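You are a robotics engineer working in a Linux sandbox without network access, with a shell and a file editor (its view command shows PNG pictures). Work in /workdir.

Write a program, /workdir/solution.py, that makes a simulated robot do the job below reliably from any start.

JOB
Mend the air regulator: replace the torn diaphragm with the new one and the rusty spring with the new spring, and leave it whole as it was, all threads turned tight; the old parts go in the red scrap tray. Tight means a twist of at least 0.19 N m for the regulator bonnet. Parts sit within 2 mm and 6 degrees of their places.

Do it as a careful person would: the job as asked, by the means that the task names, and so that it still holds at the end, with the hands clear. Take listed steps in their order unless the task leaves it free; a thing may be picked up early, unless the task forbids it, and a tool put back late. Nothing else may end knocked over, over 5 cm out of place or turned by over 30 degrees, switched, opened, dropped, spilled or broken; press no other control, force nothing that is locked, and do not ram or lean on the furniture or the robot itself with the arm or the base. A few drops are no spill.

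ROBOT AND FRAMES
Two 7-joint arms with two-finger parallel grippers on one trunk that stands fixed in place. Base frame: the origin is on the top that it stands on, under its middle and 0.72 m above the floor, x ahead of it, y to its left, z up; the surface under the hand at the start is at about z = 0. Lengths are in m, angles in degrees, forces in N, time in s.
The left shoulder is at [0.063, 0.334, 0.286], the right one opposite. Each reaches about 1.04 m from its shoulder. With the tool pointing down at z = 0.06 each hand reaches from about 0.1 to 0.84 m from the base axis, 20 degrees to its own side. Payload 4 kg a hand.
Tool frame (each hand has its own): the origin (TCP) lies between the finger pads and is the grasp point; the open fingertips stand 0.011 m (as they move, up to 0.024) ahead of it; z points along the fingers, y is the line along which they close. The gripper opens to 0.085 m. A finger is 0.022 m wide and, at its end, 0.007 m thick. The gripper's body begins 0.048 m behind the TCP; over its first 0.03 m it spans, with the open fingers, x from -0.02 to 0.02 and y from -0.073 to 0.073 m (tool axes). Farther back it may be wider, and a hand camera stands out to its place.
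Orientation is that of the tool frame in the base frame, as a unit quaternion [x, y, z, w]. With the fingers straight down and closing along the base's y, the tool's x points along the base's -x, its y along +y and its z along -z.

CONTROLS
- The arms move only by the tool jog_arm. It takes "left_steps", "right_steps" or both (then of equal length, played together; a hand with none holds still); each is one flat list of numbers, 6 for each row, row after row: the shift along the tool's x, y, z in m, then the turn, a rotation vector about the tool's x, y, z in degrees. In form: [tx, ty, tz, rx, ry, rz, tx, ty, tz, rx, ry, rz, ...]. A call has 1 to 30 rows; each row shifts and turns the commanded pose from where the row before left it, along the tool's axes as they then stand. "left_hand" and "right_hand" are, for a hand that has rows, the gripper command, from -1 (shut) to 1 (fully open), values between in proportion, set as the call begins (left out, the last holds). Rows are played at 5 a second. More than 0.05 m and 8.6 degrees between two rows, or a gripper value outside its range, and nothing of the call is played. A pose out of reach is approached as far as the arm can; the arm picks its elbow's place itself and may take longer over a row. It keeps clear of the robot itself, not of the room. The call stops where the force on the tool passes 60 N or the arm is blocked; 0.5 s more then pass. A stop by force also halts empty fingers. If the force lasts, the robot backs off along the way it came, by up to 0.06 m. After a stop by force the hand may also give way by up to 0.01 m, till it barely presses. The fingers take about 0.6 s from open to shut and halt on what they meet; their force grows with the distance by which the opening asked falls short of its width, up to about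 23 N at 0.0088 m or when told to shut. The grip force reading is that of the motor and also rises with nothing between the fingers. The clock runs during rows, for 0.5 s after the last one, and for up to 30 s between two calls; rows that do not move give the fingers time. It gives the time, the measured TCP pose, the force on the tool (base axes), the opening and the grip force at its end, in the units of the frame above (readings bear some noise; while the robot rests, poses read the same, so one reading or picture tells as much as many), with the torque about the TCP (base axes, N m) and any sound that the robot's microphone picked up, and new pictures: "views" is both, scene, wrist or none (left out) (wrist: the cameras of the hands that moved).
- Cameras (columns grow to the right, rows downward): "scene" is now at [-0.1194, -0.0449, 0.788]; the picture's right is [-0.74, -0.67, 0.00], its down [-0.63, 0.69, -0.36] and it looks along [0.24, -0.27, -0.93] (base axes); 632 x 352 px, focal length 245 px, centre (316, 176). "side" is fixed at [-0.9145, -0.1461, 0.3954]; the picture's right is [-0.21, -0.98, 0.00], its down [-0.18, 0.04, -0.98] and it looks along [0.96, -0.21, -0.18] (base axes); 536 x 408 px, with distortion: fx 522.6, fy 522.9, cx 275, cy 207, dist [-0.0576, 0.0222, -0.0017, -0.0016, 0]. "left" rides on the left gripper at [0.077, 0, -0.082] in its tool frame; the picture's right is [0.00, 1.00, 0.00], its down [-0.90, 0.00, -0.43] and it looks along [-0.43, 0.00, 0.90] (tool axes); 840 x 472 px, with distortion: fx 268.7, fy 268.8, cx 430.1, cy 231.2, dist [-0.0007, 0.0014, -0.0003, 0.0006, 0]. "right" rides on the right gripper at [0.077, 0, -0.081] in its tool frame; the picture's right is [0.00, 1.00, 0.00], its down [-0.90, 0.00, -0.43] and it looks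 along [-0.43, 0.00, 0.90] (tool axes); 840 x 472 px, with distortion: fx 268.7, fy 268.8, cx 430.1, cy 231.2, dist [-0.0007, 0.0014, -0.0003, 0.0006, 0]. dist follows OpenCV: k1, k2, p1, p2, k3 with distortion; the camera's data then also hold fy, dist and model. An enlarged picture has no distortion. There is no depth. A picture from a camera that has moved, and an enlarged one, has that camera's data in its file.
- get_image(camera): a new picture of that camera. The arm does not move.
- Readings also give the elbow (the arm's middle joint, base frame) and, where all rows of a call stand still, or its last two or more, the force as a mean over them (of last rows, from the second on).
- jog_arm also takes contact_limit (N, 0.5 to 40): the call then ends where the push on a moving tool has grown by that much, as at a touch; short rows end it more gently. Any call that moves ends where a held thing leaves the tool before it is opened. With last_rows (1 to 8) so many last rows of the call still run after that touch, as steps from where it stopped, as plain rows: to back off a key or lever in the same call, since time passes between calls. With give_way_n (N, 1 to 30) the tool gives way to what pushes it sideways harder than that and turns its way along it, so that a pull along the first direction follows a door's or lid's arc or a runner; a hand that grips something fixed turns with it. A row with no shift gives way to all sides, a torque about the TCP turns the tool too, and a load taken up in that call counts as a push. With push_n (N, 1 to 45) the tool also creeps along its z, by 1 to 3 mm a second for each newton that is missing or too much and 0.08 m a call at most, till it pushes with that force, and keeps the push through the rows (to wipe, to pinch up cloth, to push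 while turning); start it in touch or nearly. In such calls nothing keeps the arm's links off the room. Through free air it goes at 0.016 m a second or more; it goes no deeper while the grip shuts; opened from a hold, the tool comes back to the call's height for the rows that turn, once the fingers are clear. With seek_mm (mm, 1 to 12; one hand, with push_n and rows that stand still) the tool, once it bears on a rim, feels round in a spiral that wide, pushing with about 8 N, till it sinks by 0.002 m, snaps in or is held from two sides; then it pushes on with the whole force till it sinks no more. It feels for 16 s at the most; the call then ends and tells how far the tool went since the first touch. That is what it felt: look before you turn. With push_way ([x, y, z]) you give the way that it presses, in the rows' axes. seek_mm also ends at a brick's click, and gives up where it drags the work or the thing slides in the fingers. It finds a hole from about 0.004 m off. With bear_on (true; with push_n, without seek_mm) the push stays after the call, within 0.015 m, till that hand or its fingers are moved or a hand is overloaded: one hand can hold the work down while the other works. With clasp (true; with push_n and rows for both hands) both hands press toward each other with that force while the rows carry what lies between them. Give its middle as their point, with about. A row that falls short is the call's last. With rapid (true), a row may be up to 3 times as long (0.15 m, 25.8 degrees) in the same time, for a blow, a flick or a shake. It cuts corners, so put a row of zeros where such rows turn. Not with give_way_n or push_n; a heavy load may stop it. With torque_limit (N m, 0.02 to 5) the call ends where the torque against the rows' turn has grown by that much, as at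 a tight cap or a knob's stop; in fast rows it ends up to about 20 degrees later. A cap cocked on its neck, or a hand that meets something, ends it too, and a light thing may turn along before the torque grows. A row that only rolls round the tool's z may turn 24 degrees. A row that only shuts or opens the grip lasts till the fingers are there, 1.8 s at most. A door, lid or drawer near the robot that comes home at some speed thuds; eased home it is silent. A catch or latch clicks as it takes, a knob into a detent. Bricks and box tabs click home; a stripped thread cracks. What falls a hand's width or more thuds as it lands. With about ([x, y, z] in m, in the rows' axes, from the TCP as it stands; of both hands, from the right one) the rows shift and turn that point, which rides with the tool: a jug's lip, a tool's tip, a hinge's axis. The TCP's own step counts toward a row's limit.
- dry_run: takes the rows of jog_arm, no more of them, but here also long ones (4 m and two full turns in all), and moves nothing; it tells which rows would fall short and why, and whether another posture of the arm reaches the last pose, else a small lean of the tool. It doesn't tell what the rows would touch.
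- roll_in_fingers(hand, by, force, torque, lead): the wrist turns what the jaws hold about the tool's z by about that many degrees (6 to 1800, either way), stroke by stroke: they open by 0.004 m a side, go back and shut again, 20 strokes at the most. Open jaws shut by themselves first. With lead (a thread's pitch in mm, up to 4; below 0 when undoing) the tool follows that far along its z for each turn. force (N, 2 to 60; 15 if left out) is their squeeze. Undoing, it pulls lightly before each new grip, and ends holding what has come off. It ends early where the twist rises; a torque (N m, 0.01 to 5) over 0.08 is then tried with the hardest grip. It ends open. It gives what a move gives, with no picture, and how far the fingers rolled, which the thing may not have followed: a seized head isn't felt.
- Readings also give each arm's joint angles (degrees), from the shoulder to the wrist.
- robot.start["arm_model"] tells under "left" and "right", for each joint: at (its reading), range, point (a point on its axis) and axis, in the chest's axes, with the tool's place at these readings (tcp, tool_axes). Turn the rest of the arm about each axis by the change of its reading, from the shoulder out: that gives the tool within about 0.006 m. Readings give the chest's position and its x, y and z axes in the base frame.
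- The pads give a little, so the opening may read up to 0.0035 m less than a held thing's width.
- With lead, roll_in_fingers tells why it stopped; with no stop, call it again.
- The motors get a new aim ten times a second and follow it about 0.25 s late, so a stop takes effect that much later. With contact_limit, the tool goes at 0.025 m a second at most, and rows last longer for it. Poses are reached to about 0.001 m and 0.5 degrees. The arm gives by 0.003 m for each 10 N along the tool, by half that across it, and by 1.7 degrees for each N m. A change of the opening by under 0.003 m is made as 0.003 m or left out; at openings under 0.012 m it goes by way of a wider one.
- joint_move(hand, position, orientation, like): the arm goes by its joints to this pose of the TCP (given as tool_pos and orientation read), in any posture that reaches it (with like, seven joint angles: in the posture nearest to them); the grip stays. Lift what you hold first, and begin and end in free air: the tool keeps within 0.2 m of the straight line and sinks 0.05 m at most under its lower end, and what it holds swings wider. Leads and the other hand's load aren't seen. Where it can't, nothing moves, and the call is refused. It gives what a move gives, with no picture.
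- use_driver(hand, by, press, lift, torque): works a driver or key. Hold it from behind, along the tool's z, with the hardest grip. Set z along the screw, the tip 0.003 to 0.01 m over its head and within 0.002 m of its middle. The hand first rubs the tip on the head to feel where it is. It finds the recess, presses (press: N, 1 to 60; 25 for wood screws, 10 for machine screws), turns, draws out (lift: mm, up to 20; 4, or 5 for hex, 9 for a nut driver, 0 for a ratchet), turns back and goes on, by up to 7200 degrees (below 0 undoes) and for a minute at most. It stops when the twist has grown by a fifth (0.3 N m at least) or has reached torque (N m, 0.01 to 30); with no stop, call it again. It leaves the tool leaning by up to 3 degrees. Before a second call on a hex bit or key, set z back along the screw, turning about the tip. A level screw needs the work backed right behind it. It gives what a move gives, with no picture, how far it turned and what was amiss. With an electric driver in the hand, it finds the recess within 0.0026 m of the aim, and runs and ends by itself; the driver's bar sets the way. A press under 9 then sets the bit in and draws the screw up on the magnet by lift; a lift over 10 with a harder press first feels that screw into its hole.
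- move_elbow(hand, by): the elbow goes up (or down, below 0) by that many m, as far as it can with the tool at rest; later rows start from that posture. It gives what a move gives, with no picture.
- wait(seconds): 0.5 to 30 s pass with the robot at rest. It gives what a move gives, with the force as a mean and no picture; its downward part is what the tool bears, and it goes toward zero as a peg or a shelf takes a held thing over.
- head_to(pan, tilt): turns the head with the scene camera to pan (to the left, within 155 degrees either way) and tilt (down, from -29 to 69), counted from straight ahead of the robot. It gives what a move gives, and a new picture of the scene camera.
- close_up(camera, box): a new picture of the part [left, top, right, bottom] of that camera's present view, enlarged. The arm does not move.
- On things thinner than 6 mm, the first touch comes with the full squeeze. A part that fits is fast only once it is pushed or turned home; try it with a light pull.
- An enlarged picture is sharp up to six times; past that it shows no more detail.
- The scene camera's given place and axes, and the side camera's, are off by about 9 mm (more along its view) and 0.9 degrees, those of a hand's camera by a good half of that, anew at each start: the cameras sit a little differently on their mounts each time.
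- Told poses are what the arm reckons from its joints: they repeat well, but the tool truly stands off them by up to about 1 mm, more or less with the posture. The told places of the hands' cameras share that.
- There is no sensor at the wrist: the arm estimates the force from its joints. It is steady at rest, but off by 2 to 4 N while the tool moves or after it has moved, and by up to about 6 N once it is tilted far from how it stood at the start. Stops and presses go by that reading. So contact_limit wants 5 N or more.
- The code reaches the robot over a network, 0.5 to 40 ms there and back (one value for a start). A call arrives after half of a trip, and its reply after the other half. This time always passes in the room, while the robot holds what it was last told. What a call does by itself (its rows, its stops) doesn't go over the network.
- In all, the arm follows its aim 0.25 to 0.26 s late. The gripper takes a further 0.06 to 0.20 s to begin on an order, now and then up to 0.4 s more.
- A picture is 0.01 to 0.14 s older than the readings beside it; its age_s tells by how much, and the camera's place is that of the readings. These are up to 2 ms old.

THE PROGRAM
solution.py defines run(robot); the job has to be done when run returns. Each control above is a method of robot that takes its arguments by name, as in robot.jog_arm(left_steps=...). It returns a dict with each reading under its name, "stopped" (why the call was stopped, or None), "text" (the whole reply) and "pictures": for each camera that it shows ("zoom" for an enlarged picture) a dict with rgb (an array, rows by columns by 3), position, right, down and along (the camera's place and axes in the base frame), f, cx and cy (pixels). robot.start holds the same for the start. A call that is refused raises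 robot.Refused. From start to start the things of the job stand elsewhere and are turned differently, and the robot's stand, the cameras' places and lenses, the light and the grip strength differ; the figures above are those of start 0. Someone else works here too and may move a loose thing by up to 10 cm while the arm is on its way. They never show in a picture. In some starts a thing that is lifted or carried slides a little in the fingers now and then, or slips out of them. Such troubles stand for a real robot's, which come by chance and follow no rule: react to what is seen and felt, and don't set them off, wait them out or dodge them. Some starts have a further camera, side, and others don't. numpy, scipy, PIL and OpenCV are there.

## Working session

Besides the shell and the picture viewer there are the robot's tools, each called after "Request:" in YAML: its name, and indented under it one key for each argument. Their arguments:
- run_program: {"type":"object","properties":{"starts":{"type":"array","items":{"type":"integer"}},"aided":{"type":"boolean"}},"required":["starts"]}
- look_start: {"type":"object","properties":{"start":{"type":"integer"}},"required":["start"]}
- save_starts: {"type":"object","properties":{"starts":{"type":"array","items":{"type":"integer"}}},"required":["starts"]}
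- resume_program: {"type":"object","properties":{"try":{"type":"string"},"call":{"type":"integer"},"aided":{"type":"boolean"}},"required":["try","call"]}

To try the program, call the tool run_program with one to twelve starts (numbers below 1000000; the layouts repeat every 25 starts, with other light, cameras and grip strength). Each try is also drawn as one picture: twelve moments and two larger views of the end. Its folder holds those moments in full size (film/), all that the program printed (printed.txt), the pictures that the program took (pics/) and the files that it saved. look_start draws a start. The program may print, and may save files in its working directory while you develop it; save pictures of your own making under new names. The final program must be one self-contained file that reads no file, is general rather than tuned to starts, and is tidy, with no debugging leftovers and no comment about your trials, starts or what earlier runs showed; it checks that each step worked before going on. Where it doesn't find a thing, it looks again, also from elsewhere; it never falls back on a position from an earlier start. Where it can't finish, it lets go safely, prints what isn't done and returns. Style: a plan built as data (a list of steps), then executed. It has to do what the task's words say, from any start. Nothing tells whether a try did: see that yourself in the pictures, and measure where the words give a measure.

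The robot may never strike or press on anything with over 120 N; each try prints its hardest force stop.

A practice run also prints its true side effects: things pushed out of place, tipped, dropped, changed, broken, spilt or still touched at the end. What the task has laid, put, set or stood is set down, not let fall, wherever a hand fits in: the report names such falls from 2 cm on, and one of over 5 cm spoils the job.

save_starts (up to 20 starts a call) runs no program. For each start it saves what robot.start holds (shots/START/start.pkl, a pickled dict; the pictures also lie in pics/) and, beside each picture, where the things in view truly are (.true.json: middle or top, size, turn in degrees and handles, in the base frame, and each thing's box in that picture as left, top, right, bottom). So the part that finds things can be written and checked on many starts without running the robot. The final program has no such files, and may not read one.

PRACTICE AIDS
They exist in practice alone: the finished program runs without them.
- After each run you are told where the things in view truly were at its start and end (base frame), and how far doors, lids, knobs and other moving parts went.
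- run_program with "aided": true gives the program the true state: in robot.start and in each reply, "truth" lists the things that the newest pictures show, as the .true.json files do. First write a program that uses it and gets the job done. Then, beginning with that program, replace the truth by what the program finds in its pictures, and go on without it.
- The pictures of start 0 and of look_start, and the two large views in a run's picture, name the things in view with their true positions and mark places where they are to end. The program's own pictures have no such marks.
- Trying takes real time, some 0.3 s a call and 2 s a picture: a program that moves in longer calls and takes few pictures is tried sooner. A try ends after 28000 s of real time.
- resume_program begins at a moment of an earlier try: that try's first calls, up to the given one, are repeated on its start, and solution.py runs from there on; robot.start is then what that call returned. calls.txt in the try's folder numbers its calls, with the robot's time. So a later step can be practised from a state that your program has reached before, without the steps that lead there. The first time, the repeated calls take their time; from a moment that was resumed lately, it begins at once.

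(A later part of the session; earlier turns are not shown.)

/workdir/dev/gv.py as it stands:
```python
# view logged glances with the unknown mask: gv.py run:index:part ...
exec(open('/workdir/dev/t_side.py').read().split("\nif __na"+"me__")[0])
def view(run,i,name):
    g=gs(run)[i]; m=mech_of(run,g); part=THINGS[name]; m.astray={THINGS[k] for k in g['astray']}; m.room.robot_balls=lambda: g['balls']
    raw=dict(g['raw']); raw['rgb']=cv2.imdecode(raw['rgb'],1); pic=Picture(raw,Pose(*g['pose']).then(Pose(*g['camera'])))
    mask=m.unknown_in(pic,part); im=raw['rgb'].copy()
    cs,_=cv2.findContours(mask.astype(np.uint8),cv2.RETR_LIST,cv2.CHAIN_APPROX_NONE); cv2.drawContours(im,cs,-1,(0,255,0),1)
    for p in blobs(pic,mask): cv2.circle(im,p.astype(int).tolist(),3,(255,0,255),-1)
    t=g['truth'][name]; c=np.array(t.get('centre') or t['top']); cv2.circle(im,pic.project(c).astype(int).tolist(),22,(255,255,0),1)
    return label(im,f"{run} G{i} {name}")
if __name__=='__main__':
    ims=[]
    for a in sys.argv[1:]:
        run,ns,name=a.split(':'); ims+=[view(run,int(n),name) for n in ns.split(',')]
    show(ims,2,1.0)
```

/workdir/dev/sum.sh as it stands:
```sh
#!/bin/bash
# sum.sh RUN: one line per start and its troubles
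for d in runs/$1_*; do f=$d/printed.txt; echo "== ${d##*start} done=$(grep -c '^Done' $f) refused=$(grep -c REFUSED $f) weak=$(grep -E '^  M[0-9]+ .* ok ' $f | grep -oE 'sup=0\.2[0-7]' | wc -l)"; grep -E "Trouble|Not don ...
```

```bash
cd /workdir && dev/sum.sh 040; F='s/F=\[[^]]*\] T=\[[^]]*\] //; s/moved=\[[^]]*\] //; s/jog_a //; s/  */ /g; s/cpu=.*//'; sed -n '/Done: fit the new spring/,$p' runs/040_start52/printed.txt | grep -v "^END\|AFTER" | sed "$F" | cut -c1-210 | head -40
```

```text
== 51 done=18 refused=0 weak=0
== 52 done=16 refused=3 weak=1
Trouble lay the spring button aside: the spring button slipped in the fingers.
Trouble put the spring button back: no hand can get at the spring button.
Trouble put the spring button back: no hand can get at the spring button.
Trouble put the spring button back: no hand can get at the spring button.
Trouble put the spring button back: no hand can get at the spring button.
Trouble put the spring button back: no hand can get at the spring button.
Trouble put the spring button back: no hand can get at the spring button.
Not done: put the spring button back; put the bonnet back; screw the bonnet tight; take the hands away.
== 54 done=18 refused=0 weak=1
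== 56 done=18 refused=0 weak=0
== 57 done=18 refused=0 weak=1
== 58 done=18 refused=0 weak=1
== 59 done=18 refused=0 weak=1
Trouble put the bonnet back: the regulator bonnet slipped in the fingers.
Trouble put the bonnet back: the regulator bonnet slipped in the fingers.
== 61 done=18 refused=0 weak=0
== 62 done=18 refused=0 weak=0
== 63 done=18 refused=2 weak=1
== 66 done=18 refused=0 weak=1
== 92 done=18 refused=0 weak=1
Done: fit the new spring.
Trouble while trying to put the spring button back: no hand can get at the spring button.
 #232 405.9 joint l n1 {} p=[ 0.2953 -0.1443 0.2047] yaw=141.8 tilt=19.0 w=0.0314 g=0.1 q=[79.5, 31.0, 3.5, 89.6, 26.7, 56.7, 129.9]
 #233 408.2 joint l n1 {} p=[ 0.1445 -0.1687 0.2977] yaw=-173.4 tilt=-7.4 w=0.0314 g=0.2 q=[75.4, 28.3, -0.7, 71.2, -7.0, 81.5, 98.6]
 GLANCE left from [ 0.0792 -0.1763 0.3928]
 M32 spring button sup=0.37 ok {0: 0.36, 57: 0.3, 90: 0.17, 180: 0.37} pos=[ 0.1077 -0.136 0.016 ] tilt=180.0 err=[ 0.7 0. -0. ] truth=[0.107, -0.136, 0.008] z[0.0, 0.016] yaw157.0 tilt180 @408 
Trouble while trying to put the spring button back: no hand can get at the spring button.
 GLANCE left from [ 0.0792 -0.1763 0.3928]
 M33 spring button sup=0.37 ok {0: 0.36, 57: 0.31, 90: 0.17, 180: 0.37} pos=[ 0.1076 -0.136 0.016 ] tilt=180.0 err=[ 0.6 0. -0. ] truth=[0.107, -0.136, 0.008] z[0.0, 0.016] yaw157.0 tilt180 @408 
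Trouble while trying to put the spring button back: no hand can get at the spring button.
 GLANCE left from [ 0.0792 -0.1763 0.3928]
 M34 spring button sup=0.38 ok {0: 0.36, 57: 0.3, 90: 0.17, 180: 0.38} pos=[ 0.1076 -0.136 0.016 ] tilt=180.0 err=[ 0.6 0. -0. ] truth=[0.107, -0.136, 0.008] z[0.0, 0.016] yaw157.0 tilt180 @408 
Trouble while trying to put the spring button back: no hand can get at the spring button.
 GLANCE left from [ 0.0792 -0.1763 0.3928]
 M35 spring button sup=0.37 ok {0: 0.36, 57: 0.3, 90: 0.17, 180: 0.37} pos=[ 0.1076 -0.136 0.016 ] tilt=180.0 err=[ 0.6 0. -0. ] truth=[0.107, -0.136, 0.008] z[0.0, 0.016] yaw157.0 tilt180 @408 
Trouble while trying to put the spring button back: no hand can get at the spring button.
 GLANCE left from [ 0.0792 -0.1763 0.3928]
 M36 spring button sup=0.37 ok {0: 0.35, 57: 0.3, 90: 0.17, 180: 0.37} pos=[ 0.1076 -0.136 0.016 ] tilt=180.0 err=[ 0.6 0. -0. ] truth=[0.107, -0.136, 0.008] z[0.0, 0.016] yaw157.0 tilt180 @408 
Trouble while trying to put the spring button back: no hand can get at the spring button.
Done: let go safely.
 #259 451.5 joint l n1 {} p=[0.2218 0.1752 0.4398] yaw=-6.5 tilt=6.1 w=0.0314 g=0.0 q=[39.5, -8.2, 0.7, 89.9, -3.4, 103.4, -33.0]
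Done: take the hands away.
Not done: put the spring button back; put the bonnet back; screw the bonnet tight; take the hands away.
 
```

```bash
cd /workdir && F='s/F=\[[^]]*\] T=\[[^]]*\] //; s/moved=\[[^]]*\] //; s/jog_a //; s/  */ /g; s/cpu=.*//'; sed -n '/Done: lay the bonnet aside/,/Done: lay the spring button aside/p' runs/040_start52/printed.txt | grep -v "^END\|AFTER" | sed "$F" | cut -c1-200 | head -40; python dev/gv.py "040_start52:-1:spring button" >/dev/null 2>&1; cp /tmp/m.png /tmp/m1.png; python dev/mv.py 040_start52:32 >/dev/null 2>&1; python -c "
import cv2,numpy as np
a,b=cv2.imread('/tmp/m1.png'),cv2.imread('/tmp/m.png')[:,:840]
a=a[:475,:840]; h=min(len(a),len(b)); cv2.imwrite('/tmp/m.png',np.hstack([a[:h],b[:h]]))"
```

```text
Done: lay the bonnet aside.
 CHOOSE spring button left mark=0.97 lean=10 rest=0 
 #104 197.0 l n1 {'left_hand': -0.245} p=[-0.1016 -0.149 0.1317] yaw=-10.0 tilt=19.9 w=0.0323 g=0.1
 #105 198.7 joint l n1 {} p=[ 0.061 -0.1555 0.2022] yaw=20.5 tilt=22.8 w=0.0323 g=0.0 q=[79.9, 28.8, 6.7, 93.4, -29.8, 62.0, -79.9]
 #106 200.3 joint l n1 {} p=[ 0.0986 -0.2084 0.1774] yaw=19.9 tilt=10.1 w=0.0323 g=0.1 q=[80.2, 36.0, 0.0, 81.3, -11.2, 61.2, -94.8]
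 M8 spring button sup=0.47 ok pos=[ 0.0955 -0.2088 0.0952] tilt=0.0 err=[0.5 0.2 0.2] truth=[0.095, -0.209, 0.103] z[0.095, 0.111] yaw-45.0 tilt0 @201 
 #109 202.3 l n1 {} p=[ 0.0984 -0.2076 0.1671] yaw=19.9 tilt=10.1 w=0.0323 g=0.1
 #110 204.6 l n9 {'contact_limit': 10} p=[ 0.0973 -0.2076 0.1273] yaw=19.9 tilt=10.0 w=0.0323 g=0.0
 #111 205.7 l n1 {'left_hand': -1.0} p=[ 0.0973 -0.2077 0.1275] yaw=19.9 tilt=10.1 w=0.0221 g=42.7
 #112 207.6 l n7 {'contact_limit': 7} p=[ 0.0977 -0.2079 0.14 ] yaw=19.9 tilt=10.1 w=0.0221 g=42.6
 #113 209.7 l n8 {} p=[ 0.0978 -0.2081 0.1774] yaw=19.9 tilt=10.1 w=0.0221 g=43.0
 M9 spring button HELD sup=0.55 ok {0: 0.55, 1: 0.5} pos=[ 0.0959 -0.209 0.1452] tilt=0.1 err=[-0.1 -0. 0.2] truth=[0.096, -0.209, 0.153] z[0.145, 0.161] yaw-45.0 tilt0 @211 
 WILD [83.87362550395034, 5.294929859944034, 0.0, 121.4842474865626, -0.5219508589990198, 54.65475272881969, -16.13975331264095]
 #116 216.2 joint l n1 {} p=[ 0.0886 -0.0785 0.2056] yaw=-25.5 tilt=5.4 w=0.0 g=35.0 q=[81.6, 21.7, -1.0, 99.5, -4.8, 61.7, -54.6] STOP stopped (left hand): the held thing left the tool; the commanded
Trouble while trying to lay the spring button aside: the spring button slipped in the fingers.
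 #121 218.3 l n1 {'left_hand': -0.245} p=[ 0.0888 -0.0789 0.2053] yaw=-25.5 tilt=5.5 w=0.032 g=0.1
 GLANCE left from [ 0.1659 -0.1153 0.2834]
 M10 spring button sup=0.41 ok {0: 0.3, 57: 0.27, 90: 0.14, 180: 0.41} pos=[ 0.1067 -0.1364 0.016 ] tilt=180.0 err=[-0.3 -0.4 -0. ] truth=[0.107, -0.136, 0.008] z[0.0, 0.016] yaw157.0 tilt180 @218 
Done: lay the spring button aside.
```

View /tmp/m.png

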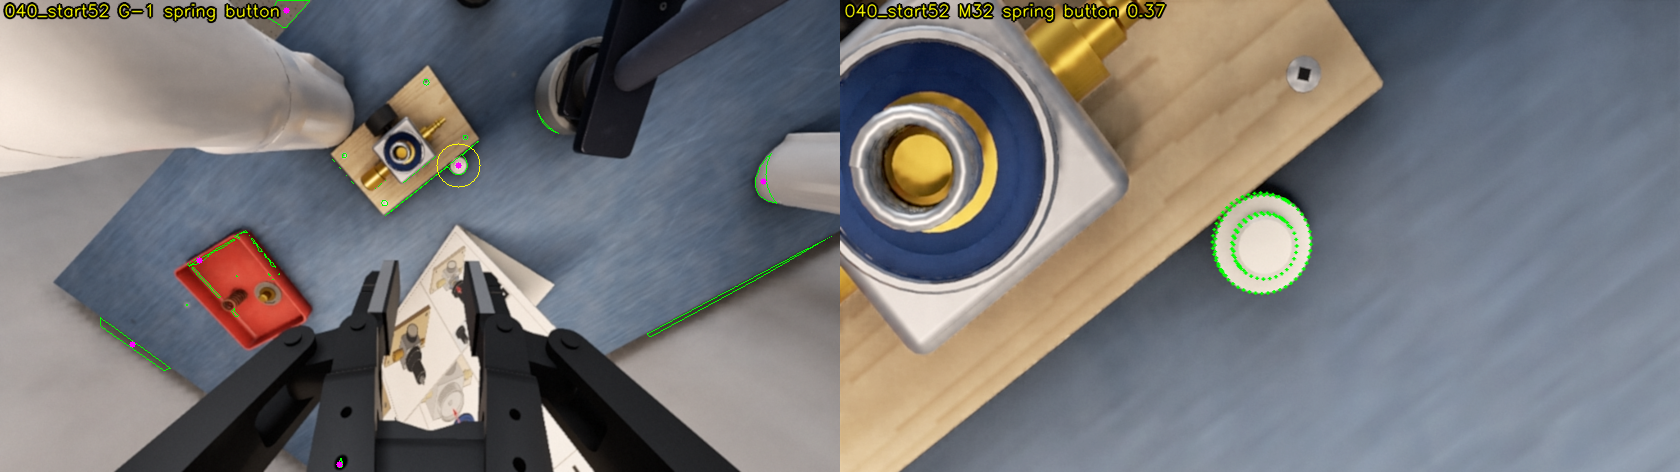

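```bash
cd /workdir && cat dev/t_mc2.py
```

```text
# Monte Carlo of the whole righting of a fallen part, on the kinematic stand-in
exec(open('/workdir/dev/t_side.py').read().split("\nif __na"+"me__=='__main__':\n    run=")[0])
exec("class Sim"+open('/workdir/dev/fake.py').read().split("class Sim")[1].split("def play")[0])
import io,contextlib,collections
REC=pickle.load(open('data/carry.pkl','rb'))
def lean(s): R=s.spot.then(s.grasp.pose).rot; return np.degrees(np.arctan2(-R[2,0],-R[2,2]))
def grounded(m,part):
    p=part.shape.settled(m.places[part]); return Pose(at_height(p.pos,part.shape.lying(part.shape.rest_of(p)).pos[2]),p.rot)
def case(seed):
    rng=np.random.default_rng(seed); n=seed%25
    recs=[r for r in REC[n] if r['part'] not in ('torn diaphragm','rusty spring')]; w=np.array([len(r['path']) for r in recs],float)
    while True:
        sim=Sim(n); m=sim.m=Mechanic(sim); r=recs[rng.choice(len(recs),p=w/w.sum())]; part=PARTS[r['part']]
        m.places.update({THINGS[a]:Pose(*v) for a,v in r['places'].items()}); m.room.bound(vec(r['bench'][:,0],r['bench'][:,1]))
        for a,h in zip(m.arms,r['homes']): a.q=a.home=h; a.pose=a.aim=a.chain.pose(h); sim.set(a.hand,a.pose,h)
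        p=m.ground(r['path'][rng.integers(len(r['path']))]+rng.normal(size=3)*.05); rest=rng.choice([t for t in part.shape.rests if t]); bal=m.room.robot_balls()
        if p[2]>0 or m.room.distance(p+.015*UP)<part.shape.radius*.8 or (norm(bal[:,:3]-p-.02*UP)-bal[:,3]).min()<part.shape.radius or depth_inside(m.room.bench,p)<0: continue
        m.places[part]=Pose(p).spun(rng.uniform(0,360)).then(part.shape.lying(rest))
        b=grid(np.arange(-.6,.7,.004),np.arange(-.8,.8,.004),[0]); m.bare=b[depth_inside(m.room.bench,b)>0]
        m.measure=lambda arm,part,guess,*a: arm.load() if arm.held is part else guess.pose
        m.check_seat=lambda *a: None; m.locate=lambda part: (m.astray.discard(part),m.places.update({part:grounded(m,part)})); tk=m.take; m.log=[]
        def take(s): sim.w=s.grasp.width; m.log.append(f"{s.arm.hand[0]}{tilt_of(m.places[part]):.0f}/{lean(s):.0f}"); return tk(s)
        m.take=take
        return sim,m,part
def one(seed):
    sim,m,part=case(seed); base={NEW_DIAPHRAGM:NECK,BONNET:NECK,NEW_SPRING:NEW_DIAPHRAGM,BUTTON:NEW_SPRING}[part]; buf=io.StringIO(); t=time.time()
    if base not in m.stack(m.places[NECK]): m.places[base]=m.seat(base)
    with contextlib.redirect_stdout(buf): ok=attempt(m,'fit',Mechanic.fit,part,base)
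    tr=[l.split(': ')[1][:-1].replace(part.name,'') for l in buf.getvalue().split('\n') if l.startswith('Trouble')]
    return seed,part.name,ok,m.log,tr,round(sim.t),round(time.time()-t)
if __name__=='__main__':
    from multiprocessing import Pool
    seeds=eval(sys.argv[1]); R=Pool(2).map(one,seeds,1)
    for r in R:
        if not r[2] or r[4] or len(r[3])>4 or len(R)<15: print(*r[:3],' '.join(r[3]),dict(collections.Counter(r[4])),*r[5:])
    ok=[r for r in R if r[2]]; print('ok',len(ok),'of',len(R),'takes',np.mean([len(r[3]) for r in ok]).round(2),'sim',np.mean([r[5] for r in ok]).round(),'cpu',np.mean([r[6] for r in R]).round(1))
```

```bash
cd /workdir && ls && wc -l src/*.py && cat build.sh && cat src/20_parts.py
```

```text
build.sh
data
dev
pics
runs
shots
solution.py
src
start0
   36 src/00_head.py
  258 src/10_kin.py
  195 src/20_parts.py
  215 src/30_sight.py
   65 src/40_survey.py
  305 src/50_arm.py
  592 src/60_job.py
 1666 total
#!/bin/bash
cd /workdir; python - "$@" <<'PY'
import glob,sys
s='\n\n\n'.join(open(f).read().strip('\n') for f in sorted(glob.glob('src/*.py')))+'\n'
for f in sys.argv[1:]: s+=open(f).read()
open('solution.py','w').write(s); compile(s,'solution.py','exec'); print(len(s.split('\n')),'lines')
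PY
# --------------------------------------------------------------------------- the things

TOP_LEANS = {0: 1.0, 10: 0.95, 20: 0.85, 30: 0.7, 40: 0.5, -10: 0.7, -20: 0.5, -30: 0.35}
SIDE_LEANS = {45: 1.0, 55: 0.8, 35: 0.9, 25: 0.8, 10: 0.8, 0: 0.8, -15: 0.7, -30: 0.6, -45: 0.5}


class Grasp(NamedTuple):
    """The tool's pose in a part's frame, the width between the fingers there, and how well this grasp is liked."""
    pose: Pose
    width: float
    liking: float = 1.0


@dataclass(frozen=True, eq=False)
class Shape:
    """A turned part. Its frame has the origin in the middle of its foot and z along its axis."""
    profile: tuple          # corners (radius, height) from the foot up
    seat: float             # height of its foot in the regulator
    entry: float = 0.0      # this far above its seat it can first touch something
    hover: float = 0.05     # it is lifted this far before it is carried
    width: float = 0.0      # between the fingers when it is held from above
    tip: float = 0.0        # the fingers then reach down to this height on it
    pinch: float = 0.0      # and the middle of the pads crosses its axis at this height
    rests: tuple = (0,)     # the tilts at which it can lie
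    teeter: float = 18.0    # let go at this tilt, it rights itself
    waist: float = 0.0      # where it is held when it lies
    girth: float = 0.0      # between the fingers there
    stubby: bool = False    # it is short and stiff enough to be held by its ends
    spins = (0.0,)
    spin_spread = 0.0

    @cached_property
    def radius(self):
        return max(r for r, _ in self.profile)

    @cached_property
    def height(self):
        return max(z for _, z in self.profile)

    @cached_property
    def middle(self):
        """The height of the middle of its outline."""
        points = grid(np.linspace(0, self.radius, 30), [0], np.linspace(0, self.height, 30))
        return points[self.encloses(points), 2].mean()

    def lying(self, tilt):
        """Its pose on a level, tipped towards x, with its middle over the origin."""
        rot = about_y(tilt)
        return Pose(-vec(rot[0, 2] * self.middle, 0, min(0, *(rot[2] @ vec(r, 0, z) for r, z in self.profile))), rot)

    def rest_of(self, pose):
        return min(self.rests, key=lambda rest: abs(rest - tilt_of(pose)))

    def settled(self, pose):
        """The pose with the same waist and the nearest tilt of rest."""
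        rest, axis = self.rest_of(pose), pose.rot[:, 2]
        rot = about_z(np.degrees(np.arctan2(axis[1], axis[0])) if rest % 180 else heading(pose)) @ about_y(rest)
        return Pose(pose.pos + (axis - rot[:, 2]) * self.waist, rot)

    def nudged(self, pose, yaw, roll):
        """A lying pose turned a little about the waist and rolled, as the closing fingers would leave it."""
        waist = pose.outer(UP * self.waist)
        return Pose(waist, about_z(yaw)).then(Pose(pose.pos - waist, pose.rot)).spun(roll)

    def top_grasps(self):
        for lean, liking in TOP_LEANS.items():
            rot = tool_frame(0, lean)
            past_axis = (self.pinch - self.tip - 0.011 * abs(rot[2, 0])) / -rot[2, 2]
            yield Grasp(Pose(UP * self.pinch + rot[:, 2] * (past_axis - tip_reach(self.width)), rot), self.width, liking)

    def side_grasps(self, rest):
        """As it lies, with the pads just clear of the ground: round its waist or, if it is stubby, by its ends."""
        lying = self.lying(rest)
        ways = [(180, -1, self.waist, self.girth, 1.0), (0, 1, self.waist, self.girth, 0.8)]
        if self.stubby and rest % 180:
            ways += [(yaw, 1, self.height / 2, self.height, 0.1) for yaw in (90, 270)]
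        for yaw, sense, along, width, share in ways:
            for lean, liking in SIDE_LEANS.items():
                rot = tool_frame(yaw, sense * lean)
                tip = lying.outer(UP * along) + rot[:, 2] * 0.008
                tip = at_height(tip, max(tip[2], 0.002 + 0.011 * abs(rot[2, 0])))
                yield Grasp(lying.inverse().then(Pose(tip - rot[:, 2] * tip_reach(width), rot)), width, liking * share)

    def encloses(self, p):
        radius, z = norm(p[..., :2]) + 0.0002, p[..., 2]
        return sum(((low <= z) != (high <= z)) & (radius < first + (z - low) * (second - first) / (high - low))
                   for (first, low), (second, high) in zip(self.profile, self.profile[1:]) if low != high) % 2 == 1

    def bounds(self, slack):
        return circle(np.full(2, self.radius + slack), np.array([-slack, self.height + slack]), 12).reshape(-1, 3)

    def balls(self, pose):
        """Balls round its foot and at its top."""
        centres = np.vstack([circle(self.radius - 0.003, 0.006, 10), UP * (self.height - 0.006)])
        return np.column_stack([pose.outer(centres), np.full(len(centres), 0.008)])

    def edges(self, eye):
        """Points and directions of the rims and flanks that are seen from the eye."""
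        points = [circle(radius, z, min(int(radius * 4400), 48)) for radius, z in self.profile]
        tangents = [unit(np.cross(UP, rim)) for rim in points]
        for (radius, low), (above, high) in zip(self.profile, self.profile[1:]):
            if radius == above < norm(eye[:2]):
                flanks = np.arctan2(eye[1], eye[0]) + np.arccos(radius / norm(eye[:2])) * np.array([[-1], [1]])
                points.append(vec(radius * np.cos(flanks), radius * np.sin(flanks),
                                  np.arange(min(low, high) + 0.001, max(low, high), 0.002)).reshape(-1, 3))
                tangents.append(UP + 0 * points[-1])
        points, tangents = np.vstack(points), np.vstack(tangents)
        seen = ~behind_solid(eye, points, self.encloses)
        return points[seen], tangents[seen]


class Coil(Shape):
    """A spring of seven turns of wire. The end turns are traced more densely, as the others look all alike."""
    spins = tuple(range(0, 360, 45))
    spin_spread = 0.25

    def edges(self, eye):
        wire, turns = 0.00153, np.interp(np.arange(331), (0, 60, 240, 330), (0, 1, 6, 7))
        angles, radius = 2 * np.pi * turns, self.radius - wire
        middle = vec(radius * np.cos(angles), radius * np.sin(angles),
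                     np.interp(turns, (0, 1, 6, 7), (0.0017, 0.0042, self.height - 0.0042, self.height - 0.0017)))
        tangents = unit(np.gradient(middle, axis=0))
        aside = unit(np.cross(tangents, middle - eye)) * wire
        points, tangents = np.vstack([middle + aside, middle - aside]), np.vstack([tangents, tangents])
        seen = ~behind_balls(eye, points, np.column_stack([middle, np.full(len(middle), 0.93 * wire)]))
        return points[seen], tangents[seen]


@dataclass(frozen=True, eq=False)
class Part:
    name: str
    shape: Shape
    margin = 0.002

    def distance(self, p):
        return outside(norm(p[..., :2]) - self.shape.radius, p[..., 2] - self.shape.height, -p[..., 2])


@dataclass(frozen=True, eq=False)
class Fixture:
    """A larger thing that stays where it is: its solid, the room to leave it, and the outline it is known by."""
    name: str
    distance: Callable
    margin: float
    outline: Callable


def tray_distance(p):
    length, width, _ = TRAY_SIZE
    return outside(box_distance(p, *TRAY_SIZE), np.minimum(length / 2 - abs(p[..., 0]), width / 2 - abs(p[..., 1])) - 0.005)


def regulator_distance(p):
    return np.min([box_distance(p - vec(0, y), *size) for y, size in ((0, BOARD_SIZE), *REGULATOR_BOXES)], axis=0)


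def leaflet_distance(p):
    """It leans back on a prop. Its place is known only roughly, so it is taken as somewhat larger."""
    length, depth, height = LEAFLET_SIZE
    face = (p[..., 2] * (depth - 0.02) - (p[..., 1] + depth / 2) * height) / np.hypot(depth - 0.02, height)
    return outside(abs(p[..., 0]) - length / 2 - 0.01, np.maximum(face, outside(p[..., 1] - depth / 2 - 0.052, p[..., 2] - height - 0.004)))


def leaflet_outline(grow):
    length, depth, height = LEAFLET_SIZE
    return apply(turn(vec(np.arctan2(height, depth), 0)), rectangle(length, np.hypot(depth, height), 0, grow)) + UP * height / 2


TRAY = Fixture("red scrap tray", tray_distance, 0.002, lambda grow: rectangle(*TRAY_SIZE, grow))
REGULATOR = Fixture("regulator", regulator_distance, 0.002, lambda grow: rectangle(*BOARD_SIZE, grow))
LEAFLET = Fixture("leaflet", leaflet_distance, 0.008, leaflet_outline)
FLOORS = {REGULATOR: BOARD_SIZE, TRAY: (*TRAY_SIZE[:2], TRAY_FLOOR)}


def millimetres(*corners):
    return tuple((radius / 1000, height / 1000) for radius, height in corners)


DIAPHRAGM = Shape(millimetres((21.8, 0), (22, 2), (17.5, 3), (13, 2), (13, 4), (7, 4), (7, 16.5), (5.5, 18)),
                  seat=0.063, entry=0.006, width=0.014, tip=0.0065, pinch=0.022, rests=(0, 136, 180), teeter=58, waist=0.0015, girth=0.044)
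SPRING = Coil(millimetres((10.8, 0), (10.8, 34)),
              seat=0.067, entry=0.015, width=0.0212, tip=0.014, pinch=0.03, rests=(0, 90), waist=0.017, girth=0.0212, stubby=True)

TORN_DIAPHRAGM = Part("torn diaphragm", DIAPHRAGM)
NEW_DIAPHRAGM = Part("new diaphragm", DIAPHRAGM)
RUSTY_SPRING = Part("rusty spring", SPRING)
NEW_SPRING = Part("new spring", SPRING)
NECK = Part("regulator's neck", Shape(
    millimetres((25.1, 0), (25.1, 11), (24.3, 12), (22.9, 12), (22.4, 11), (22.4, 7), (4, 7), (4, 4)), seat=0.056))
BUTTON = Part("spring button", Shape(
    millimetres((7.2, 0.5), (7.2, 6), (11.1, 6), (11.1, 14.5), (9, 16), (2.5, 16)),
    seat=0.095, entry=0.007, width=0.0221, tip=0.007, pinch=0.018, rests=(0, 57, 90, 180), waist=0.0105, girth=0.0221, stubby=True))
BONNET = Part("regulator bonnet", Shape(
    millimetres((28.7, 0), (28.7, 14), (17.3, 27.5), (17.3, 58), (16, 60), (7, 60), (7, 65), (4, 65), (4, 73), (3, 74)),
    seat=0.057, entry=0.008, hover=0.072, width=0.0343, tip=0.033, pinch=0.05, rests=(0, 104.5), teeter=28, waist=0.046, girth=0.0343))
```

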